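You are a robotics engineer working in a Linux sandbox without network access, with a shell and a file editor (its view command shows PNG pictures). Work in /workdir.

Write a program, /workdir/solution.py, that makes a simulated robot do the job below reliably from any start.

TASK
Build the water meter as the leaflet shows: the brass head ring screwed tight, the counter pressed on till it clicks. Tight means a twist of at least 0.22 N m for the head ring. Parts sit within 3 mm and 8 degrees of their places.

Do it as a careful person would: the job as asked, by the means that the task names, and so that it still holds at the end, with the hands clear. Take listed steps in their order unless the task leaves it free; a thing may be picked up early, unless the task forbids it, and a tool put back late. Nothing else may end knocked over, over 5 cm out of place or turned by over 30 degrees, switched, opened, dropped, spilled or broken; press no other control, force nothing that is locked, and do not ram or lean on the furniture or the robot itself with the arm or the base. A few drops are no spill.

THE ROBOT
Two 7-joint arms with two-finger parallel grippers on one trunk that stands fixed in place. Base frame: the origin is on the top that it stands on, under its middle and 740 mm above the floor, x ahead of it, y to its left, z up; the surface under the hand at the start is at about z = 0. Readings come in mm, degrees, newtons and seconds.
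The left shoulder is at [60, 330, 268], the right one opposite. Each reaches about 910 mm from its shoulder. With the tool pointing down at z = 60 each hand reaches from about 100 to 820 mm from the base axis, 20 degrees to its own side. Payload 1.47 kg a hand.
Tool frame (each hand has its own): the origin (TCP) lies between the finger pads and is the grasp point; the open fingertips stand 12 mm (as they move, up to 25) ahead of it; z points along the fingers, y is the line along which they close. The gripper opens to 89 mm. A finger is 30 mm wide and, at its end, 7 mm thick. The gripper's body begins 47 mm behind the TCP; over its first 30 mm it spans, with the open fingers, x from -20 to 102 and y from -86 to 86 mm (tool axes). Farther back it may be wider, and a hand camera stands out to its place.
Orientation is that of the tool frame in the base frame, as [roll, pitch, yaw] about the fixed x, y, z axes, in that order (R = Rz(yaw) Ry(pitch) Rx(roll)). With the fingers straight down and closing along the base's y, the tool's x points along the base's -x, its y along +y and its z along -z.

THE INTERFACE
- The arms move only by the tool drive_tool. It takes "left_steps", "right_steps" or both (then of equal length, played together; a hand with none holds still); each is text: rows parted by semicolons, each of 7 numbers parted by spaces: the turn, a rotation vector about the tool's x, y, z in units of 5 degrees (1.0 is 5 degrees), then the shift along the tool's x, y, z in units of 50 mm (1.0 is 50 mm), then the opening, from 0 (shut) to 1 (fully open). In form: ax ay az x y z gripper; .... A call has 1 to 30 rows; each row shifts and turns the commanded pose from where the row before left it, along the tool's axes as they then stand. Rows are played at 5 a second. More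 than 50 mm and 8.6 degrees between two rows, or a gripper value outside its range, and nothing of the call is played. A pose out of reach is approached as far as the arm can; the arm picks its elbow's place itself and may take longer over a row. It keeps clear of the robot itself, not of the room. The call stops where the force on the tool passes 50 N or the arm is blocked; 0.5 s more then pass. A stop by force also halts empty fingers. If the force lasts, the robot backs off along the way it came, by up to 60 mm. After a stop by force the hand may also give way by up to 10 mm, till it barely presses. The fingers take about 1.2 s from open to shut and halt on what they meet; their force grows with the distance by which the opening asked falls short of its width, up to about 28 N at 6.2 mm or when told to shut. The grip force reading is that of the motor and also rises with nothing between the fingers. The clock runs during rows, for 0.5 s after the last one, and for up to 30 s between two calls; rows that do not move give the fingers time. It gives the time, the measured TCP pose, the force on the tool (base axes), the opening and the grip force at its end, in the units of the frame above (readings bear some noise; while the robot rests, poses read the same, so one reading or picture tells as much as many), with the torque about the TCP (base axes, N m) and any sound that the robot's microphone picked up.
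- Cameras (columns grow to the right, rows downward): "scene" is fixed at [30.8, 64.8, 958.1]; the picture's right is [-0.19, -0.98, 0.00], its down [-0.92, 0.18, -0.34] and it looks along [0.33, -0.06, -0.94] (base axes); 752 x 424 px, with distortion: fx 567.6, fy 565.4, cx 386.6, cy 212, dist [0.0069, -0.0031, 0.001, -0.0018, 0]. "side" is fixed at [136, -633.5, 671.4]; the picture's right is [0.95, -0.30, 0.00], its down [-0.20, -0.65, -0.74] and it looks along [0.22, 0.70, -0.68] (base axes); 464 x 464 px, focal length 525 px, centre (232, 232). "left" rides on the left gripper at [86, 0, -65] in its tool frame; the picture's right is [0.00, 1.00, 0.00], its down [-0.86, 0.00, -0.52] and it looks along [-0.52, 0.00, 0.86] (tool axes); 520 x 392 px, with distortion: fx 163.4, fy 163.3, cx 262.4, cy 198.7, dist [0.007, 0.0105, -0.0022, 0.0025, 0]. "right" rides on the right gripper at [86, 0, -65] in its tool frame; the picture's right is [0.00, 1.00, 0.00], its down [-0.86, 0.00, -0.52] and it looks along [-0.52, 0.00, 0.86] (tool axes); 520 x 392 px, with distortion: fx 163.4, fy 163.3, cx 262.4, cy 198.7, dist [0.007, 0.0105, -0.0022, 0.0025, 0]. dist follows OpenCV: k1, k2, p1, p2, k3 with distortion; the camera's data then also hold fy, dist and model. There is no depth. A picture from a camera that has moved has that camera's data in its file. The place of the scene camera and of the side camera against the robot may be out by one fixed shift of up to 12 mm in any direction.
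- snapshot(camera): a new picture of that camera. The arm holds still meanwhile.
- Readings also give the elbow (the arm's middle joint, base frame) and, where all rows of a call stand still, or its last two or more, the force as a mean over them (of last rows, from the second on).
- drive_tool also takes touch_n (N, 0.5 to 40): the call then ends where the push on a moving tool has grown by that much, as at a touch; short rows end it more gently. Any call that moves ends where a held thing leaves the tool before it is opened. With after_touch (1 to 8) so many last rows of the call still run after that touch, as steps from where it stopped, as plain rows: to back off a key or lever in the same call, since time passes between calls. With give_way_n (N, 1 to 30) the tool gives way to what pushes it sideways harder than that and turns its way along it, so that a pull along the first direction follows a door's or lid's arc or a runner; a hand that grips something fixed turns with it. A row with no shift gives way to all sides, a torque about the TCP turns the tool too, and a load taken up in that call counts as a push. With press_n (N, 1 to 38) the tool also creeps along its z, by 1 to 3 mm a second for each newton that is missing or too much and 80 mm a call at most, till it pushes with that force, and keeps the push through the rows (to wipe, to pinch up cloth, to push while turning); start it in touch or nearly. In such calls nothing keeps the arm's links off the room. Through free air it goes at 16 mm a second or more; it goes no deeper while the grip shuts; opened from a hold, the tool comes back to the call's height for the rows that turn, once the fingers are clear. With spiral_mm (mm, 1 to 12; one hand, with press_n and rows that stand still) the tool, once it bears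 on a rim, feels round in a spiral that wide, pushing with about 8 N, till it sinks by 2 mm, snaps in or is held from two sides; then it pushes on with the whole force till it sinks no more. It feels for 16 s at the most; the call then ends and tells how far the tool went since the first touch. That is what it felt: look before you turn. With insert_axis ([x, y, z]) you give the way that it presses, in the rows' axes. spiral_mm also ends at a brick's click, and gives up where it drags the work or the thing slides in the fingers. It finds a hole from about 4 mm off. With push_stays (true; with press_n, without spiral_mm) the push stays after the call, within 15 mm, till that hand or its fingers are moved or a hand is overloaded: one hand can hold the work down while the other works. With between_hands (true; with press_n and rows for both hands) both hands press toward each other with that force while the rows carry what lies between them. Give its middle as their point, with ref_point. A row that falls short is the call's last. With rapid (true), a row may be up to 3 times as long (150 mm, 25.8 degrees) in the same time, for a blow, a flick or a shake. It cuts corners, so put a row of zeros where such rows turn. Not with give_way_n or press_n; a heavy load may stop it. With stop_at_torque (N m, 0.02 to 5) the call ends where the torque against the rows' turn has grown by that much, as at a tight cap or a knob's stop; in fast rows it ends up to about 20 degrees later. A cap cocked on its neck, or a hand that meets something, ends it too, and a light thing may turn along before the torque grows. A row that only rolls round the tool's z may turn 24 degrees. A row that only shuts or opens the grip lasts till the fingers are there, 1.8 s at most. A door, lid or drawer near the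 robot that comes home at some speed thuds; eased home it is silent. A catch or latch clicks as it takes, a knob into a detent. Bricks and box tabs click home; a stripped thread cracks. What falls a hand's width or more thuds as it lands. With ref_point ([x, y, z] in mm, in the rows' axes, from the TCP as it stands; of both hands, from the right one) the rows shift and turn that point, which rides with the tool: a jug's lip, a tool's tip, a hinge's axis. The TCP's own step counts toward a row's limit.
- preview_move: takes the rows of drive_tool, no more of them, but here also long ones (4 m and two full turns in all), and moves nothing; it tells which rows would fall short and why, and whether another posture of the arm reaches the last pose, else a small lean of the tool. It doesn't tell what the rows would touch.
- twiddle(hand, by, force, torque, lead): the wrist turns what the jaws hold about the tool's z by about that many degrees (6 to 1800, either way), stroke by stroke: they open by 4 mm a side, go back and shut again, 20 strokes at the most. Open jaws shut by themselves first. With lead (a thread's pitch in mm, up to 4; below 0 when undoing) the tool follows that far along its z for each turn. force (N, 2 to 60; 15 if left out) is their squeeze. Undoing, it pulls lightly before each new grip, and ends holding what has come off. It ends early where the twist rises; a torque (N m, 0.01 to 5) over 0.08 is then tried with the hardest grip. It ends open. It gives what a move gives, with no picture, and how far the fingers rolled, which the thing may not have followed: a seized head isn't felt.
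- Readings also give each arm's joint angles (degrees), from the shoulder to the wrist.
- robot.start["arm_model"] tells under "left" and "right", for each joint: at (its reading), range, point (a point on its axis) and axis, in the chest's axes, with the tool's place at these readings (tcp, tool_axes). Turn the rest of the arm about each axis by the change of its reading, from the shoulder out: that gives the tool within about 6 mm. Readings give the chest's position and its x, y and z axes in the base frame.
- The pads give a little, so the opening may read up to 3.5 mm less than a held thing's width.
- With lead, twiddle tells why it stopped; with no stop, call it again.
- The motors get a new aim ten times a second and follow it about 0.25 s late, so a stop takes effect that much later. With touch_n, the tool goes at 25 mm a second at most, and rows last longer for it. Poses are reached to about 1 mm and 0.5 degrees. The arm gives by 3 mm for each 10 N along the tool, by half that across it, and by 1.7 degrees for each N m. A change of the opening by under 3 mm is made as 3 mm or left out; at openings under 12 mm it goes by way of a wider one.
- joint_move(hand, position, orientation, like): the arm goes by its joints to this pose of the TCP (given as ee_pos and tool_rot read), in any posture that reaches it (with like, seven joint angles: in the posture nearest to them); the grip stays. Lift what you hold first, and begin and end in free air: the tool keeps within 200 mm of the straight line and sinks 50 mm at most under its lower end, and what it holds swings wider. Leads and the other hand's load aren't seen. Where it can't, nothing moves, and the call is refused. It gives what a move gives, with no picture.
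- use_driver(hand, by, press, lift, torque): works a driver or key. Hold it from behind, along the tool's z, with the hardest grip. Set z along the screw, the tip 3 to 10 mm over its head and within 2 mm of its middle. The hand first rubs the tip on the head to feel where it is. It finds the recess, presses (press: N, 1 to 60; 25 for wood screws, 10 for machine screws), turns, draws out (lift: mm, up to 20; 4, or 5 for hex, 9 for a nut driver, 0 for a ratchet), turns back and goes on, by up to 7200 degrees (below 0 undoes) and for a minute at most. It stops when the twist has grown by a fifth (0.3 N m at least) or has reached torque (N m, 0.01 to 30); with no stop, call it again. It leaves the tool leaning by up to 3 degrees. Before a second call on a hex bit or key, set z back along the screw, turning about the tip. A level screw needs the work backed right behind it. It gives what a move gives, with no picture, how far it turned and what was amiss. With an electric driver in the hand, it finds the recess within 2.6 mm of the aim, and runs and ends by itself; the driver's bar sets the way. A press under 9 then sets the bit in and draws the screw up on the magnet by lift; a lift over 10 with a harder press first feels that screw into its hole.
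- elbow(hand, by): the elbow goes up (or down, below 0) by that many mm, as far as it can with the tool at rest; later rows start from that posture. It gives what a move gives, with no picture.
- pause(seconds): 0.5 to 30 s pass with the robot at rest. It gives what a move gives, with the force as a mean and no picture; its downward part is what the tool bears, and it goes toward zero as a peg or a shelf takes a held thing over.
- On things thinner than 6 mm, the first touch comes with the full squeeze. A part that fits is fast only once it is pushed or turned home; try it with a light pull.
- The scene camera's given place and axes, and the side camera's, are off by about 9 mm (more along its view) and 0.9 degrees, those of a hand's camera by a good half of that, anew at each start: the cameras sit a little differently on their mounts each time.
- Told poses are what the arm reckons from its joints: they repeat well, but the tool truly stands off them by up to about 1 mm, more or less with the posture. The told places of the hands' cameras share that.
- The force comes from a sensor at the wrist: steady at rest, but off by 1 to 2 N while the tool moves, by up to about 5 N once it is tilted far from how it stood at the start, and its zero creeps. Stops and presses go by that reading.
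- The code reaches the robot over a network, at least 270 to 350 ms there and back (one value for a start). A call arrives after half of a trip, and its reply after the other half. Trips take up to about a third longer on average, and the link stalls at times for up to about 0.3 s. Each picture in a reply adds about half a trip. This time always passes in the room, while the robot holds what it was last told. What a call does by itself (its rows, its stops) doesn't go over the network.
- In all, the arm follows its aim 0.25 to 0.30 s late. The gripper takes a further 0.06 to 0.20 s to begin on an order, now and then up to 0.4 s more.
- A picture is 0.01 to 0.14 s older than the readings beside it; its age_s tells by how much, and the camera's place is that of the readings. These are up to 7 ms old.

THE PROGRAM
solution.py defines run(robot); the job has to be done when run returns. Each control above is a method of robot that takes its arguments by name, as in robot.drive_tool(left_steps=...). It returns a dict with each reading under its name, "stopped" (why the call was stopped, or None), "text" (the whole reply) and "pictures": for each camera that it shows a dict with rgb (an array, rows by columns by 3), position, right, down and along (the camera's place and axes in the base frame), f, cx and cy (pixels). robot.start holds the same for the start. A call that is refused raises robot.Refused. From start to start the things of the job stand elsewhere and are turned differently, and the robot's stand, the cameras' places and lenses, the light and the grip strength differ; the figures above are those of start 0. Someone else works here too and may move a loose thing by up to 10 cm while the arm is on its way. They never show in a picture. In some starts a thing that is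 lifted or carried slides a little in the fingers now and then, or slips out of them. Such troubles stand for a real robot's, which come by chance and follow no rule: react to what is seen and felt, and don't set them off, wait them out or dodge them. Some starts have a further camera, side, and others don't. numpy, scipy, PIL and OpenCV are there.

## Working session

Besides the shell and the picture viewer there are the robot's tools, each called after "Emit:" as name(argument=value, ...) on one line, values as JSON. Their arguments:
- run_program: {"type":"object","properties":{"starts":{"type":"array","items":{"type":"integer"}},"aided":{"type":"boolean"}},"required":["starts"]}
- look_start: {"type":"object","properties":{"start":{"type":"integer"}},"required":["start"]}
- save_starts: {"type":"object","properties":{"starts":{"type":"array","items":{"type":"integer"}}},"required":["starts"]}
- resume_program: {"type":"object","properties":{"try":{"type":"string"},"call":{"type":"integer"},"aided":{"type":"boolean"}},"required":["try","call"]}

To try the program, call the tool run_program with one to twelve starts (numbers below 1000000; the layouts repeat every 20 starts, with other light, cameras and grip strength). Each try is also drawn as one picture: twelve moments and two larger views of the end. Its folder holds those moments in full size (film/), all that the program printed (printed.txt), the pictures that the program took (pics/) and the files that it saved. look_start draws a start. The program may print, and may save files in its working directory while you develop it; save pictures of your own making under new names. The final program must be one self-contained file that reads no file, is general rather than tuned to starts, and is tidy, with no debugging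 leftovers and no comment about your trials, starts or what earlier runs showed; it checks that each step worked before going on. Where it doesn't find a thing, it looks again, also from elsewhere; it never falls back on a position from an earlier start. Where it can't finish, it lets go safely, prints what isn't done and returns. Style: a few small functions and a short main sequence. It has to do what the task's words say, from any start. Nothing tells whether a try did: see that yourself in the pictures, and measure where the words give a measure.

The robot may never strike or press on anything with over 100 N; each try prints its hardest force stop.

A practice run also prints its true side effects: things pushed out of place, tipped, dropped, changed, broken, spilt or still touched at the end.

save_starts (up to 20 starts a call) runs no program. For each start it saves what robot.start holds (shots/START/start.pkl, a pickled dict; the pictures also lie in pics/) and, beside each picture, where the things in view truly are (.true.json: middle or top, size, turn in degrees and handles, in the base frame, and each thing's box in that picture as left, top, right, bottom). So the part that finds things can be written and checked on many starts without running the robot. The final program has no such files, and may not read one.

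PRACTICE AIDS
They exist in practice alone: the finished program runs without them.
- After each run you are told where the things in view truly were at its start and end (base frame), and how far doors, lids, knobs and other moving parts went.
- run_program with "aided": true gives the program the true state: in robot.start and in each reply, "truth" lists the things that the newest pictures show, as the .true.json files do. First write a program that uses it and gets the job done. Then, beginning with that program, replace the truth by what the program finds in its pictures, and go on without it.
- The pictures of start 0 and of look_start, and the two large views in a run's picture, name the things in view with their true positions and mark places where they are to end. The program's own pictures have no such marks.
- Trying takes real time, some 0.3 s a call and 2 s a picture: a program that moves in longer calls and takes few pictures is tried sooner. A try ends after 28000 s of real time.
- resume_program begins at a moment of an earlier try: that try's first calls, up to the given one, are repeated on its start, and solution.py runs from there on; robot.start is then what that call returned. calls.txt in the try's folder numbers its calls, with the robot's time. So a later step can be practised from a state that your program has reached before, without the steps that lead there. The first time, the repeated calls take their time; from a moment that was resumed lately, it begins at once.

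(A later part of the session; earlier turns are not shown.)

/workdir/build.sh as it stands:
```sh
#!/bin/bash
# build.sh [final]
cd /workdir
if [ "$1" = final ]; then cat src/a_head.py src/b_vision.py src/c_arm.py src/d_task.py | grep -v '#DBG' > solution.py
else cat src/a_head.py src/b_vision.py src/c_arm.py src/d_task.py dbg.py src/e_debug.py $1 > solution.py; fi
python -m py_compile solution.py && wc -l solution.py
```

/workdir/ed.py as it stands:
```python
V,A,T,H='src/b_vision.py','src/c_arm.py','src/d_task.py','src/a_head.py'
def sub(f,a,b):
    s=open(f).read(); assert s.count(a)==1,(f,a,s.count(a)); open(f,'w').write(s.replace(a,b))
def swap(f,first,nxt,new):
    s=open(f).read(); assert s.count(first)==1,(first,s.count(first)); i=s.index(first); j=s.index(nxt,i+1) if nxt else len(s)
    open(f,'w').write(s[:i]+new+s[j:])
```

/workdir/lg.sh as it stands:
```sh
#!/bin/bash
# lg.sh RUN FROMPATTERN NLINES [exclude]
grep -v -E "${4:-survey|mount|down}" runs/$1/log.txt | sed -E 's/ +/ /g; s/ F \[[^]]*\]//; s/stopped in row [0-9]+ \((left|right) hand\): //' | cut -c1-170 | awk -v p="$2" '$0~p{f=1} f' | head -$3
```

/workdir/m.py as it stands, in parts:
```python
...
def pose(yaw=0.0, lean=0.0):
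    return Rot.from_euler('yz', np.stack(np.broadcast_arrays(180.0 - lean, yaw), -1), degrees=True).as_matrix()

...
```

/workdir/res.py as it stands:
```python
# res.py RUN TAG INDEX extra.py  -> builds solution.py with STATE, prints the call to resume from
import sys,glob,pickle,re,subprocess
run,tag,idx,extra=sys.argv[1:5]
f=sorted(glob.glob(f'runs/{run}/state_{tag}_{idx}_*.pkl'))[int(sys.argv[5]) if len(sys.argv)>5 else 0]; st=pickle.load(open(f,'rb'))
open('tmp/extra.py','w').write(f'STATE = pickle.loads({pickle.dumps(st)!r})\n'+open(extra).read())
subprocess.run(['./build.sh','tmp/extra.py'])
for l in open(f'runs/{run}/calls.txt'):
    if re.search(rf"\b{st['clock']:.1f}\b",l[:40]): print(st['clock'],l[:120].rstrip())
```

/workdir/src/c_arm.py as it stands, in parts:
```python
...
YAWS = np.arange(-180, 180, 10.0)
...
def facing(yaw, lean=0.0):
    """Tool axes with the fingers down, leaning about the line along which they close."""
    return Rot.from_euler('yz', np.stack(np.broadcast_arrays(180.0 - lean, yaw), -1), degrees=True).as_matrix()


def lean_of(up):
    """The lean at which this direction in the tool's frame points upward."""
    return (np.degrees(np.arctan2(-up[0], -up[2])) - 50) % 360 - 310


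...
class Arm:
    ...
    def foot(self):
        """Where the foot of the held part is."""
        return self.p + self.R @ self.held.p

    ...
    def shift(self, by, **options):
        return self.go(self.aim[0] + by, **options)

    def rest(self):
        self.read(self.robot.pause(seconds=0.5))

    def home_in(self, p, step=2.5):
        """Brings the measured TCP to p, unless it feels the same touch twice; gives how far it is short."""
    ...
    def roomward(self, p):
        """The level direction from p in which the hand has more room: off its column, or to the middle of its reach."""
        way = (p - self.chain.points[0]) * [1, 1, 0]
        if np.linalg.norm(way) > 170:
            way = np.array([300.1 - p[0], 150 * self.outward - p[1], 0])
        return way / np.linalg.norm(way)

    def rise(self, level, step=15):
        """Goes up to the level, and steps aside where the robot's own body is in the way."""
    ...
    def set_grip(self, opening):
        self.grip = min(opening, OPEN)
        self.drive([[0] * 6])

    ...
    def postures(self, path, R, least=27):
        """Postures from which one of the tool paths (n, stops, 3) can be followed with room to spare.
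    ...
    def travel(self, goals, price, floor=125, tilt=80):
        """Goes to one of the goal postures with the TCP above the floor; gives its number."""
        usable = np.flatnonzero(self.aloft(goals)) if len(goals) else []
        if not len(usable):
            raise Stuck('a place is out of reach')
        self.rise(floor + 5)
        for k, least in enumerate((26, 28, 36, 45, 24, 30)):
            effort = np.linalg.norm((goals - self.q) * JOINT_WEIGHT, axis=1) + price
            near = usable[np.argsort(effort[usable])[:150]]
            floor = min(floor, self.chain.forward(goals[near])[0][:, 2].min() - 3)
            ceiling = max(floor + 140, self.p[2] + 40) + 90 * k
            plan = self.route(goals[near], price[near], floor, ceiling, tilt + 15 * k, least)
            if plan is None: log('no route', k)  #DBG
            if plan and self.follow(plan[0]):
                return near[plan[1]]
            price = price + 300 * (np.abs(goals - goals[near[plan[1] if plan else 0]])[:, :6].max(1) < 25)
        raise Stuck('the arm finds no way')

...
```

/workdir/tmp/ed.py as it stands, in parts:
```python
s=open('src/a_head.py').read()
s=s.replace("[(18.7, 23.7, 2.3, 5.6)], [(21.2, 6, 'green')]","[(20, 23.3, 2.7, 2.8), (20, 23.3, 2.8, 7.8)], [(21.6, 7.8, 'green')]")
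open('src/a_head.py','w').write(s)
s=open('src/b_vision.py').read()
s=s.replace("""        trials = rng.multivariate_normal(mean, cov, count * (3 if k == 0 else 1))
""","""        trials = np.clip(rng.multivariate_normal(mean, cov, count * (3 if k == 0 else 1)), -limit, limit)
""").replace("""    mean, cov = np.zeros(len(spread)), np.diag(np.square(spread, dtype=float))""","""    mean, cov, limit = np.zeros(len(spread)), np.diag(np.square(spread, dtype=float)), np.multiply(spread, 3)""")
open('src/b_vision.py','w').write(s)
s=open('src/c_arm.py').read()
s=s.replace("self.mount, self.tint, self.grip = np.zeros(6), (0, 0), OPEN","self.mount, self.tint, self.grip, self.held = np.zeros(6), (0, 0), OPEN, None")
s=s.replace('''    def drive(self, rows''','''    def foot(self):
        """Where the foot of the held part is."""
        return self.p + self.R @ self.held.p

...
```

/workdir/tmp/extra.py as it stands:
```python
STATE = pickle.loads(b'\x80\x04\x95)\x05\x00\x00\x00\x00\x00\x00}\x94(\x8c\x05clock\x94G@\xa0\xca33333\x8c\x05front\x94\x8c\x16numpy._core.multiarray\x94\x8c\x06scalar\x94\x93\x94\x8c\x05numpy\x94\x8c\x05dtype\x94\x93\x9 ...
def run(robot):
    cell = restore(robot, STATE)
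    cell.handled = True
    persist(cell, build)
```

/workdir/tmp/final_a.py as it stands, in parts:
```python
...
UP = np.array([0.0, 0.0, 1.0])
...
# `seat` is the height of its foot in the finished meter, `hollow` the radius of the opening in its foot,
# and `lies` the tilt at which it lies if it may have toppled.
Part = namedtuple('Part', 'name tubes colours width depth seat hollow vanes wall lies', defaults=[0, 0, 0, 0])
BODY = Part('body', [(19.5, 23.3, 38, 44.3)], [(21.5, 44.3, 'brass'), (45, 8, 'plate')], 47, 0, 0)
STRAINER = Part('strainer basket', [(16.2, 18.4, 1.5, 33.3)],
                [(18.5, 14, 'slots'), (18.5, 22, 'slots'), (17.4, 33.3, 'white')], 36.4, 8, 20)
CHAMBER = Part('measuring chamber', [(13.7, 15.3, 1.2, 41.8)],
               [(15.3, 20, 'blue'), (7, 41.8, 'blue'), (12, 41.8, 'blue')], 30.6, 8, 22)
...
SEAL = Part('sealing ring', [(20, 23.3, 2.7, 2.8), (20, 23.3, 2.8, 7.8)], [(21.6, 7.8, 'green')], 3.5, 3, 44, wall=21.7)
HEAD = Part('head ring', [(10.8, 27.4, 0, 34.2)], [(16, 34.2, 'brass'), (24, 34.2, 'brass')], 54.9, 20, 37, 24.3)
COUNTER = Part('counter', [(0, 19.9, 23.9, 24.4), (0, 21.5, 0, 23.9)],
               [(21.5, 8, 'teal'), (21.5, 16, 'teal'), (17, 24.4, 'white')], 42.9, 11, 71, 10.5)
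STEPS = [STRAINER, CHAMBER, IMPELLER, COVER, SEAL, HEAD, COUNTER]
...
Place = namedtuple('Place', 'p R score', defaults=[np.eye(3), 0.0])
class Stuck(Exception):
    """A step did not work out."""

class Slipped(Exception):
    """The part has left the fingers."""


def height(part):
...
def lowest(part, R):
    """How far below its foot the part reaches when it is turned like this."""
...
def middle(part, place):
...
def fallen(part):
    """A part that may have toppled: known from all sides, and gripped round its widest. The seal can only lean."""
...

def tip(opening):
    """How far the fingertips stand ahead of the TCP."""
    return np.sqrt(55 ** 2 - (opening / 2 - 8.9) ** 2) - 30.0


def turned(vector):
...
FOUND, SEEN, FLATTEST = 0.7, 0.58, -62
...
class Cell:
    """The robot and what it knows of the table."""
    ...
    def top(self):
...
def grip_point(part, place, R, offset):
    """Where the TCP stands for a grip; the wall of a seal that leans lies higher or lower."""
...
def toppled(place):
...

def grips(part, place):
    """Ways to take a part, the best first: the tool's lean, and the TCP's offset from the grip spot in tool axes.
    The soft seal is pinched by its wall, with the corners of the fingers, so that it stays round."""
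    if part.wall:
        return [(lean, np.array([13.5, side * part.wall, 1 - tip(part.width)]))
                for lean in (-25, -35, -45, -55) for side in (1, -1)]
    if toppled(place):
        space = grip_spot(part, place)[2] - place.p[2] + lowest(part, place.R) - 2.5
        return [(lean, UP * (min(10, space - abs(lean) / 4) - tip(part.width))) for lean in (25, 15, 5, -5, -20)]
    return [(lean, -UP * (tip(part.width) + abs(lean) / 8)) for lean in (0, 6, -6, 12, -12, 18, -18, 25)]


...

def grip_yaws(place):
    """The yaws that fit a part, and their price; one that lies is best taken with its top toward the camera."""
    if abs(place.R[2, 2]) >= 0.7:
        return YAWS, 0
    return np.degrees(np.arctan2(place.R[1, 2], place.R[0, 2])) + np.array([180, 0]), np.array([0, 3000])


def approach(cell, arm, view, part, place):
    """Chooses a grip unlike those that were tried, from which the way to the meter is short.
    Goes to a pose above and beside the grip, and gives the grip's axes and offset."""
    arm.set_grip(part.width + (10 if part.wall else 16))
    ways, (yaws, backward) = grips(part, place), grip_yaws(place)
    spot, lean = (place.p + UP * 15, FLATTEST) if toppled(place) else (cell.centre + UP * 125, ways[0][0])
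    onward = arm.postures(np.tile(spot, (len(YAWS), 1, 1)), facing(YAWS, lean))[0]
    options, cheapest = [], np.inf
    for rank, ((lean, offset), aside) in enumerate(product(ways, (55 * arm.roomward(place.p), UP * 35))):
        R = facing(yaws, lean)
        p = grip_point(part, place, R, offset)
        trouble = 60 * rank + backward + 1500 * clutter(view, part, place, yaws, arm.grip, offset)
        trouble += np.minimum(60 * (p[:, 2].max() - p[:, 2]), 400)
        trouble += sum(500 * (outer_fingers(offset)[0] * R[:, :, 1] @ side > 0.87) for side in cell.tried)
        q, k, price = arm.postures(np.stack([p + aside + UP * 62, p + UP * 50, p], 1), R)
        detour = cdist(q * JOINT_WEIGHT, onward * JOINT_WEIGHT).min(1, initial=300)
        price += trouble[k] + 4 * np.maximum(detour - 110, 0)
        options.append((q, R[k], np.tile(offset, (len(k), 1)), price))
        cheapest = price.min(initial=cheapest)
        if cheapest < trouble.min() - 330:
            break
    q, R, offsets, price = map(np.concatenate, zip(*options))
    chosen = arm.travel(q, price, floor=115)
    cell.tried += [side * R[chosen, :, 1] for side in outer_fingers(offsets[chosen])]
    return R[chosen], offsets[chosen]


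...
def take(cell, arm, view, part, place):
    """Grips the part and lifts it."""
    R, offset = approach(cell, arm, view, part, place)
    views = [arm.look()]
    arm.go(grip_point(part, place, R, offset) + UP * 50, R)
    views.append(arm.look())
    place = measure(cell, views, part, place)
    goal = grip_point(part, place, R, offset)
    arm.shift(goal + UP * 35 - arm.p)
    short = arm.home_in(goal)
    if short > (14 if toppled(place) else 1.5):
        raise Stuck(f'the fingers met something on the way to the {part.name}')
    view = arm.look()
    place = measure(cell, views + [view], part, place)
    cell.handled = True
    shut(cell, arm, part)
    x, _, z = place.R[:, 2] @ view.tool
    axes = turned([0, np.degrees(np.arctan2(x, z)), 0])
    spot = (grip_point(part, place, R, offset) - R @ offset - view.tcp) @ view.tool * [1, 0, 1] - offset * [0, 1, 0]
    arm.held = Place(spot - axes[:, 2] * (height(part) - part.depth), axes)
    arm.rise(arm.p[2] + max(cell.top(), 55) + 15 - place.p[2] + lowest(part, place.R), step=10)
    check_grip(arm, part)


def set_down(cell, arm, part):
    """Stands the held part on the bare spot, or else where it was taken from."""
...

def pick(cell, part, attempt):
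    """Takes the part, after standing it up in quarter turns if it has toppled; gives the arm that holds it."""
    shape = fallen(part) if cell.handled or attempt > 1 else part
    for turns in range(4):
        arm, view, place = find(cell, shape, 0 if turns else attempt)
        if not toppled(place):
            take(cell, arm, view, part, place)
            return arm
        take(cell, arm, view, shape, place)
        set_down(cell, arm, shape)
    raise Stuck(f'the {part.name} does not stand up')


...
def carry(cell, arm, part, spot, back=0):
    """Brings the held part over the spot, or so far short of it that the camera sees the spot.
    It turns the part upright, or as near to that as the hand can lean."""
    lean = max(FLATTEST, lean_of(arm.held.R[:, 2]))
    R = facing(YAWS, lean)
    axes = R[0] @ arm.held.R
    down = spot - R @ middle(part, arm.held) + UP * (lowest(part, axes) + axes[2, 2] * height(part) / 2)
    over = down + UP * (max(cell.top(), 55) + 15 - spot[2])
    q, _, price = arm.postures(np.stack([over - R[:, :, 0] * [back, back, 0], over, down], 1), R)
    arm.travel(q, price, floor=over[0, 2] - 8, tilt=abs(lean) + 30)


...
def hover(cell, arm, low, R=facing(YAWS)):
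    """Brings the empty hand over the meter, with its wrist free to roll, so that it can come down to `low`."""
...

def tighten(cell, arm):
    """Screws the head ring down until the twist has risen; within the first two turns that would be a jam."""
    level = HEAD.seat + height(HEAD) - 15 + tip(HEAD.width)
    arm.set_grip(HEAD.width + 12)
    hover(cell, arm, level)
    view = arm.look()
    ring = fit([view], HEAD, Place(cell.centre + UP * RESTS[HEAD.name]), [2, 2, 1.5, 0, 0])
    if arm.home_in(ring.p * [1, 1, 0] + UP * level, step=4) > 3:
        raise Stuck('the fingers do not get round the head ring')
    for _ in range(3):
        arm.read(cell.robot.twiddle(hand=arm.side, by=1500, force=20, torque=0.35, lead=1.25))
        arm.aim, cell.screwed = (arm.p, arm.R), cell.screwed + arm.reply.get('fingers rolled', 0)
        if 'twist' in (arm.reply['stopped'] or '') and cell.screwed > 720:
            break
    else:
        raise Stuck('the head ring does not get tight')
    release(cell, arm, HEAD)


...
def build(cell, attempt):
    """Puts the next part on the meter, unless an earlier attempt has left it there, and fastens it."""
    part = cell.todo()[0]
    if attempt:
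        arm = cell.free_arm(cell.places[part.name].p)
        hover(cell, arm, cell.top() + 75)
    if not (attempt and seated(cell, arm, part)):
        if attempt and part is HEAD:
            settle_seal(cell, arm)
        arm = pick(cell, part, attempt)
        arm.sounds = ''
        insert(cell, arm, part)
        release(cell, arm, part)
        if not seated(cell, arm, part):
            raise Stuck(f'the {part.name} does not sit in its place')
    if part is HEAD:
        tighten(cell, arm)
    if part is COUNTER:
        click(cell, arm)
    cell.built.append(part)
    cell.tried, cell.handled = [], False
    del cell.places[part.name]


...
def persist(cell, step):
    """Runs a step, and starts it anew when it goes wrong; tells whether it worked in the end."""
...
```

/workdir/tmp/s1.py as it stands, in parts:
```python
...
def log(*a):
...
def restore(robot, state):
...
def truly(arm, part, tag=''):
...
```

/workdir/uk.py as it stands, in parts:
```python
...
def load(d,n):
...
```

View /workdir/tmp/a.png

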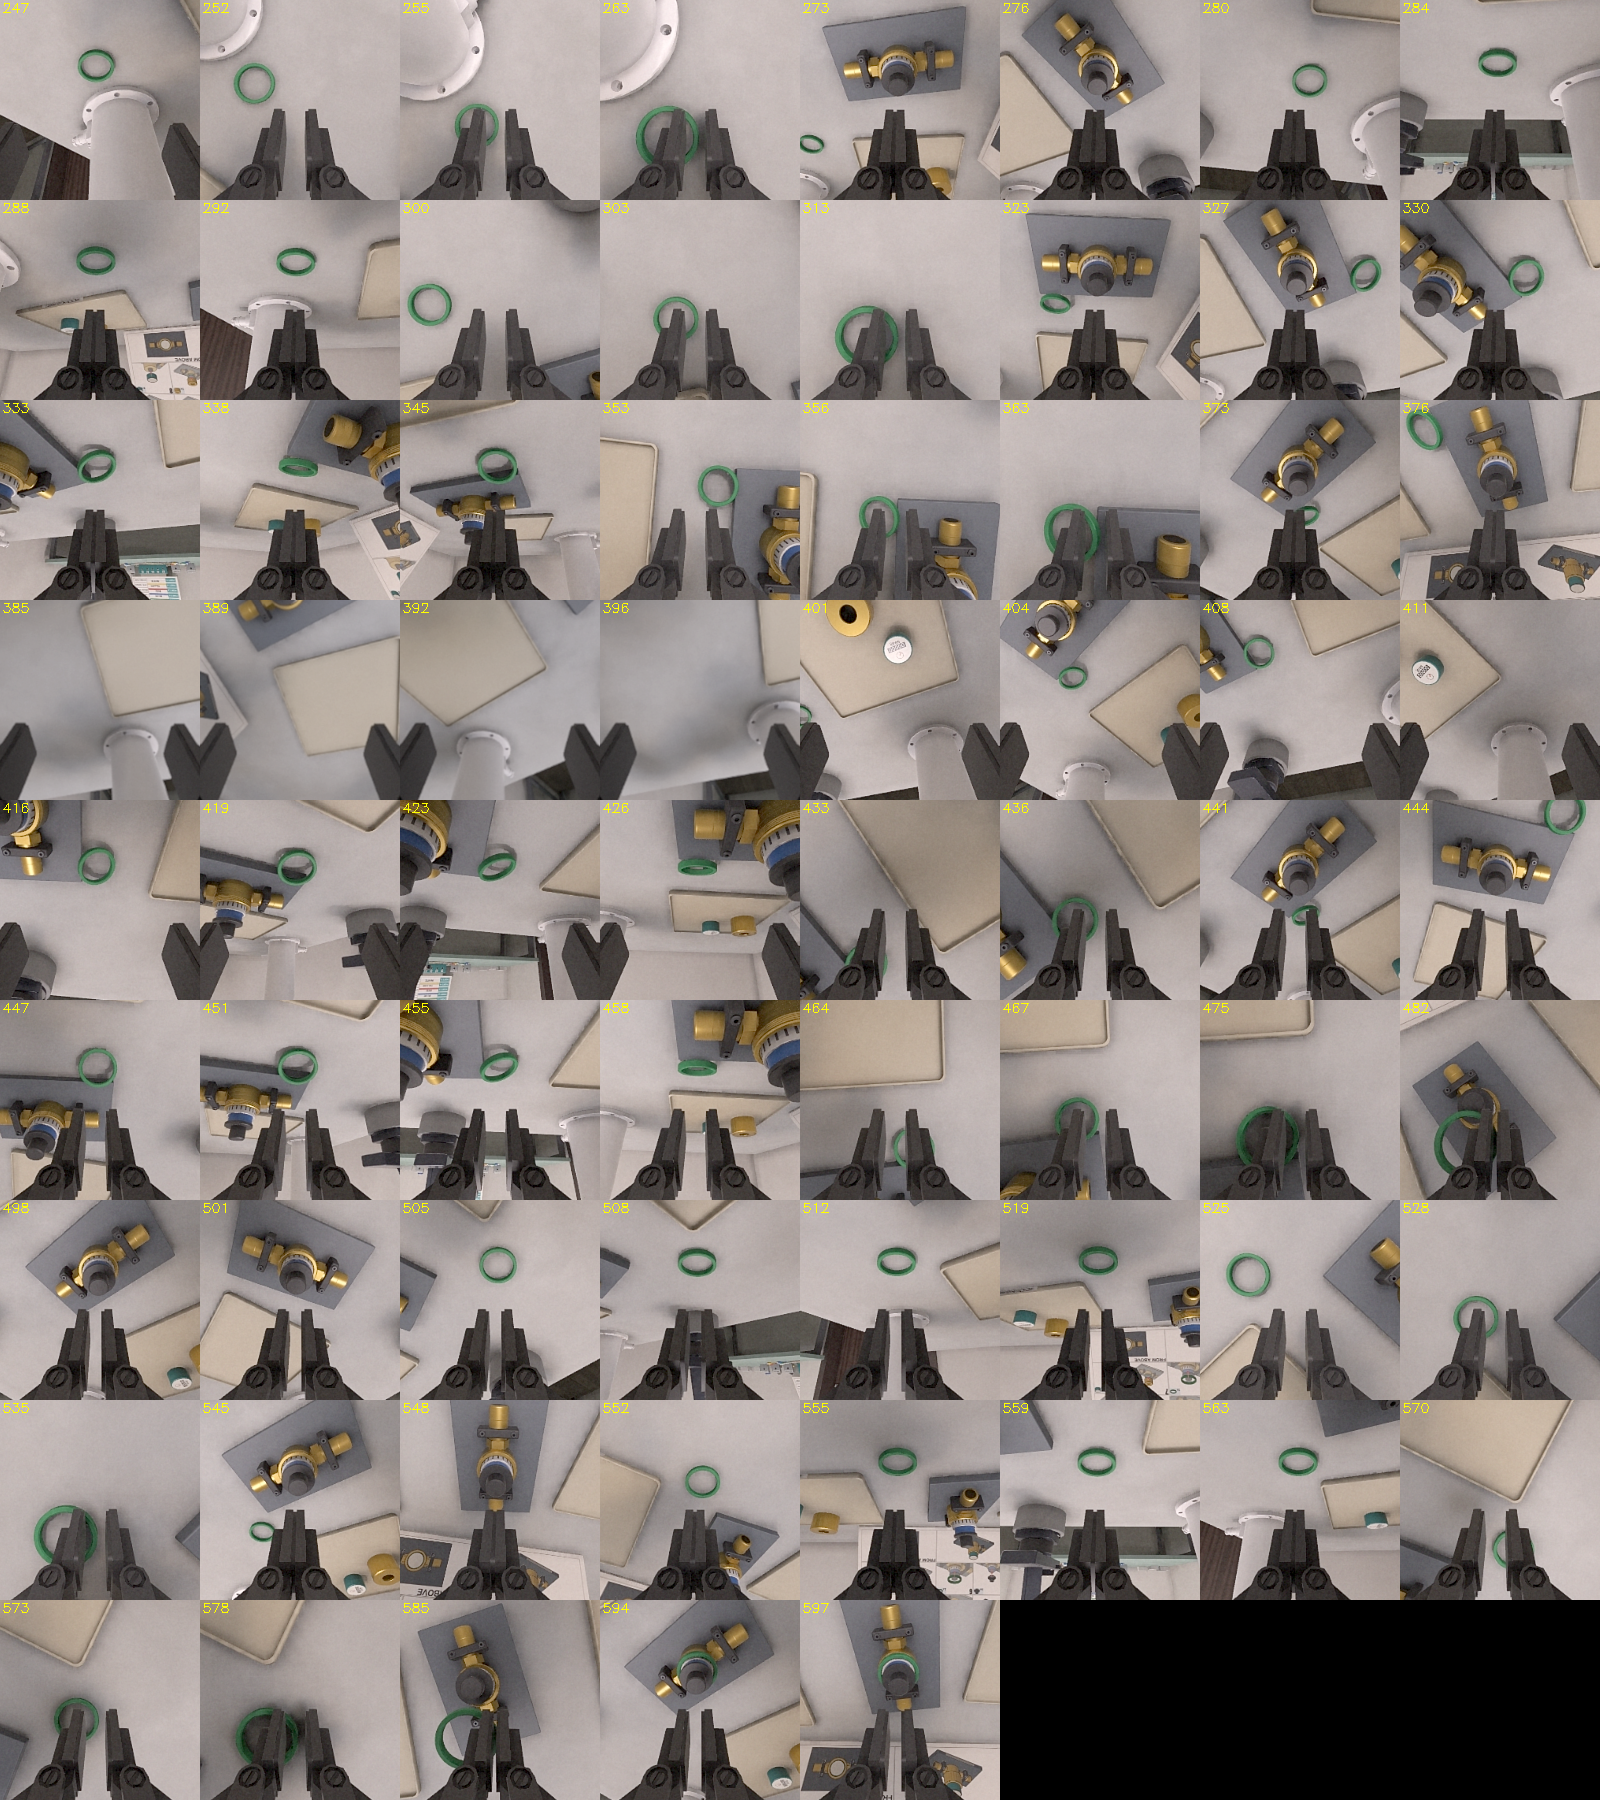

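```bash
cd /workdir && cp -r src tmp/src_bak7 && cat > e1.py <<'EOF'
from ed import *
sub(H,"""# and `lies` the tilt at which it lies if it may have toppled.
Part = namedtuple('Part', 'name tubes colours width depth seat hollow vanes wall lies', defaults=[0, 0, 0, 0])""",
"""# `lies` the tilt at which it lies if it may have toppled, and `ends` tells whether it is gripped by its ends.
Part = namedtuple('Part', 'name tubes colours width depth seat hollow vanes wall lies ends', defaults=[0] * 5)""")
sub(H,'''class Slipped(Exception):''','''class OutOfReach(Stuck):
    """The arm has no room for a pose."""


class Slipped(Exception):''')
sub(H,'''def tip(opening):''','''def endwise(part):
    return part._replace(width=height(part), depth=height(part) / 2, ends=True)


def tip(opening):''')
sub(A,"raise Stuck('a place is out of reach')","raise OutOfReach('a place is out of reach')")
sub(T,'''def grips(part, place):''','''def lying(place):
    return abs(place.R[2, 2]) < 0.7


def grips(part, place):''')
swap(T,"def grip_yaws(","def approach(",'''def grip_yaws(part, place):
    """The yaws that fit a part, and their price; one that lies is best taken with its top toward the camera."""
    if not lying(place):
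        return YAWS, 0
    yaws = np.degrees(np.arctan2(place.R[1, 2], place.R[0, 2])) + np.array([180, 0])
    return (yaws + 90, 0) if part.ends else (yaws, np.array([0, 3000]))


''')
sub(T,"grip_yaws(place)\n","grip_yaws(part, place)\n")
sub(T,"""    x, _, z = place.R[:, 2] @ view.tool
    axes = turned([0, np.degrees(np.arctan2(x, z)), 0])
""","""    x, y, z = place.R[:, 2] @ view.tool
    axes = turned([-90 * np.sign(y), 0, 0] if part.ends else [0, np.degrees(np.arctan2(x, z)), 0])
""")
sub(T,"""    lean = max(FLATTEST, lean_of(arm.held.R[:, 2]))
""","""    lean = max(FLATTEST, lean_of(arm.held.R[:, 2])) if abs(arm.held.R[1, 2]) < 0.7 else 0
""")
sub(T,'''def pick(cell, part, attempt):''','''def stand_up(cell, arm, view, part, place):
    """Gives a toppled part a quarter turn; where there is no room for that, it brings it out by its ends."""
    try:
        take(cell, arm, view, part, place)
    except OutOfReach:
        take(cell, arm, view, endwise(part) if lying(place) else part, place)
    set_down(cell, arm, part)


def pick(cell, part, attempt):''')
sub(T,'''"""Takes the part, after standing it up in quarter turns if it has toppled; gives the arm that holds it."""''',
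      '''"""Takes the part, after standing it up if it has toppled; gives the arm that holds it."""''')
sub(T,"""        take(cell, arm, view, shape, place)
        set_down(cell, arm, shape)
""","""        stand_up(cell, arm, view, shape, place)
""")
sub(T,'''def tighten(cell, arm):''','''def tamp(cell, arm, part):
    """Presses a cup home with the fingertips on its rim, and feels whether it is there."""
    arm.set_grip(part.width - 12)
    level = part.seat + height(part) + tip(arm.grip)
    hover(cell, arm, level)
    arm.shift(cell.centre + UP * (level + 25) - arm.p)
    short = arm.home_in(cell.centre + UP * level)
    log('   tamp', short.round(1))  #DBG
    truly(arm, part, 'tamped')  #DBG
    arm.rise(cell.top() + 70)
    if short > 2:
        raise Stuck(f'the {part.name} is wedged')


def tighten(cell, arm):''')
sub(T,"""    if part is HEAD:
        tighten(cell, arm)
""","""    if part in (STRAINER, CHAMBER):
        tamp(cell, arm, part)
    if part is HEAD:
        tighten(cell, arm)
""")
EOF
python e1.py && cat > x1.py <<'EOF'
def run(robot):
    cell = restore(robot, STATE)
    for a in cell.arms: a.aim, a.held, a.grip = (a.p, a.R), None, a.width
    tamp(cell, cell.arms[0], STRAINER)
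EOF
python res.py 086_start210 fasten 0 x1.py
```

```text
1352 solution.py
285.6 162 285.6 s pause
```

Emit:
resume_program(try="085_start210", call=74, aided=true)

```text
start 210: the program ran to its end; ended at 166 s after 11 calls; force stops 0; side effects: none; picture: runs/090_start210/film.png
truly, at the start (base frame, mm): water meter body middle [279.0, -126.0, 22.0], turned 33.0 degrees; strainer basket middle [112.0, 88.0, 17.0], turned -54.0 degrees; measuring chamber middle [345.0, 196.0, 26.0], turned -2.0 degrees; impeller middle [266.0, 161.0, 29.0], turned -161.0 degrees; chamber cover middle [430.0, 51.0, 18.0], turned 33.0 degrees; sealing ring middle [162.0, -324.0, 4.0], turned 46.0 degrees; head ring middle [417.0, -474.0, 22.0], turned -58.0 degrees; counter middle [310.0, -351.0, 17.0], turned 67.0 degrees; water meter leaflet middle [592.0, -17.0, 133.0], turned -92.0 degrees; meter insert tray middle [336.0, 146.0, 6.0], turned -85.0 degrees; meter head tray middle [346.0, -391.0, 6.0], turned -84.0 degrees
truly, at the end (base frame, mm): water meter body middle [279.0, -126.0, 22.0], turned 33.0 degrees; strainer basket middle [279.0, -126.0, 37.0], turned 177.0 degrees; measuring chamber middle [345.0, 196.0, 26.0], turned -2.0 degrees; impeller middle [266.0, 161.0, 29.0], turned -161.0 degrees; chamber cover middle [430.0, 51.0, 18.0], turned 33.0 degrees; sealing ring middle [162.0, -324.0, 4.0], turned 46.0 degrees; head ring middle [417.0, -474.0, 22.0], turned -58.0 degrees; counter middle [310.0, -351.0, 17.0], turned 67.0 degrees; meter head tray middle [346.0, -391.0, 6.0], turned -84.0 degrees; meter insert tray middle [336.0, 146.0, 6.0], turned -85.0 degrees; water meter leaflet middle [592.0, -17.0, 133.0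], turned -92.0 degrees
```

```bash
cd /workdir && cat runs/$(ls runs | tail -1)/log.txt | cut -c1-200
```

```text
   tamp 0.4
   true tamped ([279.0, -126.0, 37.0], [20.0, 53.0], 0) tcp [ 279.3 -125.4   78.1] w 24.5 0.1
```

```bash
cd /workdir && cat > x1.py <<'EOF'
def run(robot):
    cell = restore(robot, STATE)
    for a in cell.arms: a.aim, a.held, a.grip = (a.p, a.R), None, a.width
    tamp(cell, cell.arms[0], STRAINER)
    cell.handled = True
    persist(cell, build)
EOF
python res.py 086_start210 build 1 x1.py
```

```text
1354 solution.py
285.6 162 285.6 s pause
```

Emit:
resume_program(try="085_start210", call=101, aided=true)

```text
start 210: the program ran to its end; ended at 485 s after 152 calls; force stops 0; side effects: none; picture: runs/091_start210/film.png
truly, at the start (base frame, mm): water meter body middle [279.0, -126.0, 22.0], turned 33.0 degrees; strainer basket middle [112.0, 88.0, 17.0], turned -54.0 degrees; measuring chamber middle [345.0, 196.0, 26.0], turned -2.0 degrees; impeller middle [266.0, 161.0, 29.0], turned -161.0 degrees; chamber cover middle [430.0, 51.0, 18.0], turned 33.0 degrees; sealing ring middle [162.0, -324.0, 4.0], turned 46.0 degrees; head ring middle [417.0, -474.0, 22.0], turned -58.0 degrees; counter middle [310.0, -351.0, 17.0], turned 67.0 degrees; water meter leaflet middle [592.0, -17.0, 133.0], turned -92.0 degrees; meter insert tray middle [336.0, 146.0, 6.0], turned -85.0 degrees; meter head tray middle [346.0, -391.0, 6.0], turned -84.0 degrees
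truly, at the end (base frame, mm): water meter body middle [279.0, -126.0, 22.0], turned 33.0 degrees; strainer basket middle [279.0, -126.0, 37.0], turned 175.0 degrees; measuring chamber middle [280.0, -126.0, 43.0], turned -115.0 degrees; impeller middle [266.0, 161.0, 29.0], turned -161.0 degrees; chamber cover middle [430.0, 51.0, 18.0], turned 33.0 degrees; sealing ring middle [162.0, -324.0, 4.0], turned 46.0 degrees; head ring middle [417.0, -474.0, 22.0], turned -58.0 degrees; counter middle [310.0, -351.0, 17.0], turned 67.0 degrees; meter head tray middle [346.0, -391.0, 6.0], turned -84.0 degrees; meter insert tray middle [336.0, 146.0, 6.0], turned -85.0 degrees; water meter leaflet middle [592.0, -17.0, 133.0], turned -92.0 degrees
```

```bash
cd /workdir && ./lg.sh $(ls runs | tail -1) "" 70 "survey|mount" | cut -c1-200
```

```text
 * 204.0 left [ 278.6 -125.4 79.9] w 31.3 "touch
 tamp 1.7
 true tamped ([279.0, -125.0, 36.0], [20.0, 53.0], 0) tcp [ 278.7 -125.7 79.9] w 31.3 17.2
== mark build measuring chamber 208.7
v001 find measuring q 1.76 p [289.1 189.6 15.5] t 90 err [-52.8 13.2 -81.5] tt 0
 open -0.013448683021581616 -0.014674536690620051
v004 rests measuring q 0.52 p [301.5 187.6 32.3] t 90 err [ 18.6 36.2 -49.8] tt 30 4 [ 0.15 0.99 -0. ]
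v004 find measuring q 0.47 p [-69.5 -75.3 0. ] t 18 err [-362. -247.6 -62.1] tt 30
v004 find measuring q 0.42 p [-91. -29.6 39. ] t 159 err [-370.6 -198.1 -62.6] tt 30
v004 find measuring q 0.41 p [256.3 222.7 16.2] t 91 err [-49.7 44.7 -66.1] tt 30
v005 find measuring q 1.82 p [284.8 163.7 17.8] t 95 err [-3.8 1.5 -4.9] tt 90
 open -0.0013271139706400152 0.02562996009277731
v008 rests measuring q 1.78 p [288.6 164. 21.2] t 90 err [0.7 1. 0.1] tt 90 4 [ 0.82 0.58 -0.01]
approach left tried 1 trouble 823.0 3823.0 price 373.0 [-0.35 -0.24 -0.91] [ -0. -0. -17.96] room [80.28] [ 19. -1. 3. 142. 25. 56. 41.] 69.0
v010 level measuring q 2.08 p [287.8 163.7 22. ] t 90 err [-0.1 0.7 0.9] tt 90 [2.09 2.04] 1.02
down [-0.3 -0.3 0.1]
v011 level measuring q 2.03 p [288.1 163.8 22.2] t 90 err [0.2 0.9 1.1] tt 90 [2.1 2.05 1.94] 1.01
== mark grip measuring chamber 359.1
 posture [-20. -5. 23. 1. 17. -1. -12.] 1.0
 posture [-21. -0. 21. 0. 1. -1. -0.] 1.0
 * 380.5 left [282.4 62. 32. ] w 30.1 "touch
 * 383.1 left [282.2 62.2 32. ] w 30.1 "touch
 true release ([293.0, 75.0, 26.0], [5.0, 47.0], 1) tcp [282.2 62.2 32. ] w 30.1 27.8
v012 find measuring q 1.42 p [287.4 70.2 39.4] t 162 err [-10.6 -9. -6.5] tt 0
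 open 0.0 0.05517284922014929
v015 rests measuring q 1.77 p [292.2 74.6 6. ] t 2 err [-0.3 0.1 0.9] tt 0 4 [0.02 0.02 1. ]
approach left tried 1 trouble 1156.0 1761.0 price 706.0 [-0. -0. -1.] [ -0. -0. -24.63] room [119.43] [ 57. -23. -18. 157. -10. 46. 48.] 52.0
v017 level measuring q 1.76 p [291.9 74.7 4.1] t 0 err [-1.1 -0.3 -1. ] tt 0 [1.83 1.6 ] 1.0
down [-0. -0. -0.5]
v018 level measuring q 1.77 p [292.3 74.9 4.8] t 0 err [-0.7 -0.1 -0.3] tt 0 [1.82 1.61 1.73] 1.0
== mark grip measuring chamber 441.1
v019 same measuring q 2.50 p [249.2 -98.9 69.6] t 0 err [-0.9 1. 0.5] tt 0
v019 slid measuring q 2.57 p [249.4 -99.2 69.6] t 0 err [-0.7 0.8 0.5] tt 0
v019 meter body q 1.62 p [ 278.5 -125.1 0. ] t 0 err [-0.5 0.9 0. ] tt 0
== mark lower measuring chamber 457.7
 miss 36.2
 * 462.7 left [ 279. -125.6 78.7] w 30.1 "touch
 miss -0.4
 miss -0.4
 true release ([280.0, -126.0, 42.0], [22.0, 63.0], 0) tcp [ 279. -125.6 78.7] w 30.1 27.8
v020 seated measuring q 0.73 p [ 277.4 -124.3 17.8] t 0 err [-2.6 1.7 -4.3] tt 0
== mark fasten measuring chamber 470.1
 tamp 0.4
 true tamped ([280.0, -126.0, 43.0], [22.0, 63.0], 0) tcp [ 278.9 -124.9 88.7] w 18.3 0.0
```

```bash
cd /workdir && cat > x1.py <<'EOF'
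def run(robot):
    cell = restore(robot, STATE)
    cell.handled = True
    persist(cell, build)
EOF
python res.py 081_start13 build 6 x1.py 1
```

```text
1352 solution.py
2149.1 1061 2149.1 s drive_tool
```

Emit:
resume_program(try="081_start13", call=1061, aided=true)

```text
start 13: the program ran to its end; ended at 2959 s after 369 calls; force stops 0; side effects: none; picture: runs/092_start13/film.png
truly, at the start (base frame, mm): water meter body middle [288.0, -10.0, 22.0], turned -172.0 degrees; strainer basket middle [218.0, 203.0, 22.0], turned 90.0 degrees; measuring chamber middle [239.0, 303.0, 26.0], turned 99.0 degrees; impeller middle [168.0, 189.0, 29.0], turned -26.0 degrees; chamber cover middle [318.0, 132.0, 18.0], turned -139.0 degrees; sealing ring middle [93.0, -230.0, 4.0], turned 150.0 degrees; head ring middle [372.0, -279.0, 22.0], turned 84.0 degrees; counter middle [307.0, -323.0, 17.0], turned -86.0 degrees; meter insert tray middle [259.0, 217.0, 6.0], turned -93.0 degrees; water meter leaflet middle [551.0, -18.0, 133.0], turned -91.0 degrees; meter head tray middle [314.0, -280.0, 6.0], turned -86.0 degrees
truly, at the end (base frame, mm): water meter body middle [288.0, -10.0, 22.0], turned -172.0 degrees; chamber cover middle [288.0, -10.0, 70.0], turned -166.0 degrees; head ring middle [288.0, -10.0, 54.0], turned -163.0 degrees; counter middle [69.0, -244.0, 21.0], turned 64.0 degrees; meter head tray middle [314.0, -280.0, 6.0], turned -86.0 degrees; meter insert tray middle [259.0, 218.0, 6.0], turned -93.0 degrees
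Setback: a place is out of reach.
Setback: a place is out of reach.
Setback: a place is out of reach.
Setback: a place is out of reach.
Setback: a place is out of reach.
Setback: a place is out of reach.
Setback: a place is out of reach.
Setback: a place is out of reach.
Setback: a place is out of reach.
Setback: a place is out of reach.
Setback: a place is out of reach.
Setback: a place is out of reach.
```

```bash
cd /workdir && ./lg.sh $(ls runs | tail -1) "" 60 "survey|mount" | cut -c1-200
```

```text
== mark build counter 2149.1
v001 find counter q 1.52 p [ 61.3 -256.3 20.4] t 91 err [-15. -3.3 -0.8] tt 87
v001 find counter q 1.03 p [ 44.7 -274.2 17.5] t 83 err [-32. -21.8 -2. ] tt 87
v001 find counter q 0.51 p [246.5 -28.5 35.3] t 86 err [180.5 203.5 15.1] tt 87
v002 find counter q 1.24 p [ 57.6 -241.1 19.9] t 90 err [-0.8 -3.1 -2. ] tt 90
v004 rests counter q 1.26 p [ 58.1 -239.4 22.3] t 90 err [-0.2 -1.3 1.3] tt 90 3 [ 0.87 -0.49 0.01]
STUCK a place is out of reach
== mark build counter 2275.7
v005 seated counter q 0.02 p [286.7 -12.1 70.8] t 0 err [217.7 231.9 62. ] tt 90
v006 find counter q 1.25 p [ 57.6 -240.7 20. ] t 90 err [-0.7 -2.6 -1. ] tt 90
v008 rests counter q 1.29 p [ 57.7 -239.3 22.3] t 90 err [-0.5 -1.1 1.3] tt 90 3 [ 0.88 -0.47 0. ]
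STUCK a place is out of reach
== mark build counter 2317.4
v009 seated counter q 0.02 p [285.1 -11.9 73.8] t 0 err [217.1 232.1 65. ] tt 89
v010 find counter q 1.23 p [ 57.1 -241.1 19.9] t 90 err [-0.1 -2.8 -1.1] tt 90
v012 rests counter q 1.25 p [ 57.1 -239.7 22.4] t 90 err [-1. -1.2 1.4] tt 90 3 [ 0.89 -0.45 -0. ]
STUCK a place is out of reach
== mark build counter 2358.1
v013 seated counter q 0.02 p [291.1 -12.1 75.5] t 0 err [222.1 231.9 66.7] tt 90
v014 find counter q 1.33 p [ 57.3 -241. 20. ] t 90 err [-0.8 -2.7 -1. ] tt 90
v016 rests counter q 1.25 p [ 57.4 -240. 21.8] t 90 err [-0.7 -1.3 0.8] tt 90 3 [ 0.9 -0.44 -0. ]
STUCK a place is out of reach
== mark build counter 2480.8
v017 seated counter q 0.02 p [285.1 -6.4 73.1] t 0 err [216.1 237.6 64.3] tt 90
v018 find counter q 1.43 p [ 57.5 -240.8 20. ] t 90 err [-0.6 -2.4 -1. ] tt 90
v020 rests counter q 1.34 p [ 57.2 -240. 21.9] t 90 err [-0.9 -1.4 0.9] tt 90 3 [ 0.9 -0.45 -0. ]
STUCK a place is out of reach
== mark build counter 2519.9
v021 seated counter q 0.02 p [288.7 -12.1 70.9] t 0 err [219.7 231.9 62.1] tt 90
v022 find counter q 1.23 p [ 57.2 -240.6 19.9] t 90 err [-1. -2.1 -1. ] tt 90
v024 rests counter q 1.26 p [ 57.3 -239.6 22. ] t 90 err [-0.8 -1.1 1. ] tt 90 3 [ 0.89 -0.45 0. ]
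STUCK a place is out of reach
== mark build counter 2559.6
v025 seated counter q 0.02 p [288.6 -12. 73. ] t 0 err [219.6 232. 64.2] tt 90
v026 find counter q 1.27 p [ 57.2 -240.4 19.9] t 90 err [-0.9 -1.9 -1. ] tt 90
v028 rests counter q 1.28 p [ 57.2 -239.8 21.8] t 90 err [-0.9 -1.3 0.8] tt 90 3 [ 0.89 -0.45 0. ]
STUCK a place is out of reach
== mark build counter 2598.6
v029 seated counter q 0.02 p [285.1 -11.3 73.7] t 0 err [216.1 232.7 64.9] tt 90
v030 find counter q 1.34 p [ 57.6 -240.3 20. ] t 90 err [-0.5 -1.9 -1. ] tt 90
v032 rests counter q 1.30 p [ 57.4 -239.7 21.5] t 89 err [-0.7 -1.2 0.6] tt 90 3 [ 0.89 -0.45 0.01]
STUCK a place is out of reach
== mark build counter 2722.4
v033 seated counter q 0.02 p [286.9 -11.8 72. ] t 0 err [217.9 232.2 63.2] tt 90
v034 find counter q 1.39 p [ 57.5 -240.7 20.1] t 90 err [-0.6 -2.2 -1. ] tt 90
v036 rests counter q 1.31 p [ 57.4 -239.7 21.7] t 90 err [-0.7 -1.1 0.7] tt 90 3 [ 0.89 -0.45 0. ]
STUCK a place is out of reach
== mark build counter 2761.3
v037 seated counter q 0.02 p [285.1 -6.1 73.8] t 0 err [216.1 237.9 65. ] tt 90
v038 find counter q 1.40 p [ 57.2 -240.8 20. ] t 90 err [-1. -2.3 -1. ] tt 90
v040 rests counter q 1.27 p [ 57.4 -239.5 21.8] t 90 err [-0.7 -1. 0.7] tt 90 3 [ 0.89 -0.45 -0. ]
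STUCK a place is out of reach
== mark build counter 2801.6
v041 seated counter q 0.02 p [285.7 -11. 75.2] t 0 err [216.7 233. 66.4] tt 90
v042 find counter q 1.38 p [ 57.5 -240.9 20. ] t 90 err [-0.7 -2.5 -1. ] tt 90
v044 rests counter q 1.29 p [ 57.6 -239.6 21.9] t 90 err [-0.5 -1. 1. ] tt 90 3 [ 0.9 -0.45 0.01]
STUCK a place is out of reach
== mark build counter 2842.1
v045 seated counter q 0.02 p [285.8 -12.1 72.7] t 0 err [216.8 231.9 63.9] tt 90
v046 find counter q 1.33 p [ 76.1 -251.6 23.5] t 87 err [-3.2 -1.1 3.2] tt 90
```

```bash
cd /workdir && sed -n 1,30p lab.py && ls shots | head -30 | tr '\n' ' ' && cat > reach.py <<'EOF'
import pickle,types,glob,sys,time
exec(''.join(l for f in ('a_head','b_vision','c_arm','d_task') for l in open(f'src/{f}.py') if '#DBG' not in l))
st=pickle.load(open(sorted(glob.glob('runs/081_start13/state_build_6_*.pkl'))[1],'rb'))
robot=types.SimpleNamespace(start=pickle.load(open('shots/13/start.pkl','rb')))
cell=Cell(robot); cell.half_width=840; cell.front,cell.centre=st['front'],st['centre']; cell.built=[BODY]+STEPS[:6]
PARKED={}
for arm in cell.arms:
    spot=np.array([290,490*arm.outward,270]); R=facing(np.array([90,135,180,225,270.]))
    q,_,price=arm.postures(np.tile(spot,(5,1,1)),R); arm.q=q[np.argmin(price+np.abs(q[:,6]))]
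def options(arm,part,place,leans=None):
    arm.width=part.width+16; yaws,_=grip_yaws(part,place); out=[]
    for lean,offset in grips(part,place):
      for aside in (55*arm.roomward(place.p),UP*35):
        R=facing(yaws,lean); p=grip_point(part,place,R,offset)
        q,k,price=arm.postures(np.stack([p+aside+UP*62,p+UP*50,p],1),R)
        if len(q): out.append((lean,sorted(set(k.tolist()))))
    return out
def lie(part,mid,yaw):
    R=Rot.from_euler('yz',[90,yaw],degrees=True).as_matrix()
    return Place(np.array([*mid,lowest(part,R)])-R[:,2]*height(part)/2,R)
if __name__=='__main__':
    for part,mid,yaw,front in [(COUNTER,(69,-244),-27,st['front']),(CHAMBER,(480,14),103,515),(CHAMBER,(480,14),77,515),(CHAMBER,(500,14),90,535)]:
        cell.front=front; sh=fallen(part); place=lie(sh,mid,yaw); cell.places={part.name:place}
        for arm in cell.arms:
            for s in (sh,endwise(sh)): print(part.name,mid,arm.side,'ends' if s.ends else 'round',options(arm,s,place))
EOF
python reach.py
```

```text
import pickle,time,sys,glob
exec(''.join(open(f).read() for f in ('src/a_head.py','src/b_vision.py','src/c_arm.py','src/d_task.py','dbg.py')))
from mont import mont
np.set_printoptions(suppress=True,precision=2,linewidth=200)
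def shot(run,n):
    d=pickle.load(open(glob.glob(f'runs/{run}*/v{n:03d}.pkl')[0],'rb')); v=View(d['pic'],d['w'],d['mount'],d['tint']); v.truth=d['truth']; return v
def true(v,part):
    t=v.truth['water meter body' if part is BODY else part.name]; return Place(np.array([*t['centre'][:2],t['foot_top_z'][0]],float))
def bgr(v): return np.uint8(np.clip(v.rgb,0,255))[...,::-1].copy()
def note_reply(a): pass
log=print
0 1 10 11 12 13 14 15 16 17 18 19 2 3 4 5 6 7 8 9 counter (69, -244) left round []
counter (69, -244) left ends []
counter (69, -244) right round []
counter (69, -244) right ends []
measuring chamber (480, 14) left round []
measuring chamber (480, 14) left ends [(25, [0]), (25, [0]), (15, [0]), (15, [0]), (5, [0]), (5, [0]), (-5, [0]), (-5, [0]), (-20, [0, 1]), (-20, [0, 1])]
measuring chamber (480, 14) right round []
measuring chamber (480, 14) right ends [(25, [0]), (25, [0]), (15, [0]), (15, [0]), (5, [0]), (5, [0]), (-5, [0]), (-5, [0]), (-20, [0, 1]), (-20, [0, 1])]
measuring chamber (480, 14) left round []
measuring chamber (480, 14) left ends [(25, [0]), (25, [0]), (15, [0]), (15, [0]), (5, [0]), (5, [0]), (-5, [0]), (-5, [0]), (-20, [0, 1]), (-20, [0, 1])]
measuring chamber (480, 14) right round []
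measuring chamber (480, 14) right ends [(25, [0]), (25, [0]), (15, [0]), (15, [0]), (5, [0]), (5, [0]), (-5, [0]), (-5, [0]), (-20, [0, 1]), (-20, [0, 1])]
measuring chamber (500, 14) left round []
measuring chamber (500, 14) left ends [(25, [0]), (25, [0]), (15, [0]), (15, [0]), (5, [0]), (5, [0]), (-5, [0]), (-5, [0]), (-20, [0, 1]), (-20, [0, 1])]
measuring chamber (500, 14) right round []
measuring chamber (500, 14) right ends [(25, [0]), (25, [0]), (15, [0]), (15, [0]), (5, [0]), (5, [0]), (-5, [0]), (-5, [0]), (-20, [0, 1]), (-20, [0, 1])]
```

```bash
cd /workdir && cat > x8.py <<'EOF'
# scene maker: lays each part on its side by the leaflet once
real_insert, DROPPED = insert, {SEAL.name}
def insert(cell, arm, part):
    if part.name in DROPPED: return real_insert(cell, arm, part)
    DROPPED.add(part.name)
    r = np.random.default_rng(int(cell.centre[0]) + len(cell.built))
    leaflet = LEAF[0]
    spot = np.array([leaflet - 77 - r.uniform(45, 60), cell.centre[1] + r.uniform(60, 120) * arm.outward, 8])
    front, cell.front = cell.front, leaflet - 50
    R = facing(np.array([90, -90]) + r.uniform(-15, 15), -60)
    axes = R[0] @ arm.held.R
    down = spot - R @ middle(part, arm.held) + UP * (lowest(part, axes) + axes[2, 2] * height(part) / 2 + 8)
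    over = down + UP * (max(cell.top(), 55) + 15)
    q, k, price = arm.postures(np.stack([over, down], 1), R)
    try:
        k = k[arm.travel(q, price, floor=over[0, 2] - 8, tilt=90)]
    finally:
        cell.front = front
    arm.home_in(down[k], step=4)
    log('SCENE drop', part.name, arm.foot().round())
    cell.places[part.name], arm.held = Place(arm.foot() * [1, 1, 0], score=1), None
    arm.set_grip(part.width + 10); arm.rest(); arm.rest()
    truly(arm, part, 'dropped')
    raise Slipped('SCENE')
real_run, LEAF = run, []
def run(robot):
    LEAF.append([t['centre'][0] for t in robot.start['truth'] if 'leaflet' in t['name']][0])
    real_run(robot)
EOF
./build.sh x8.py
```

```text
1375 solution.py
```

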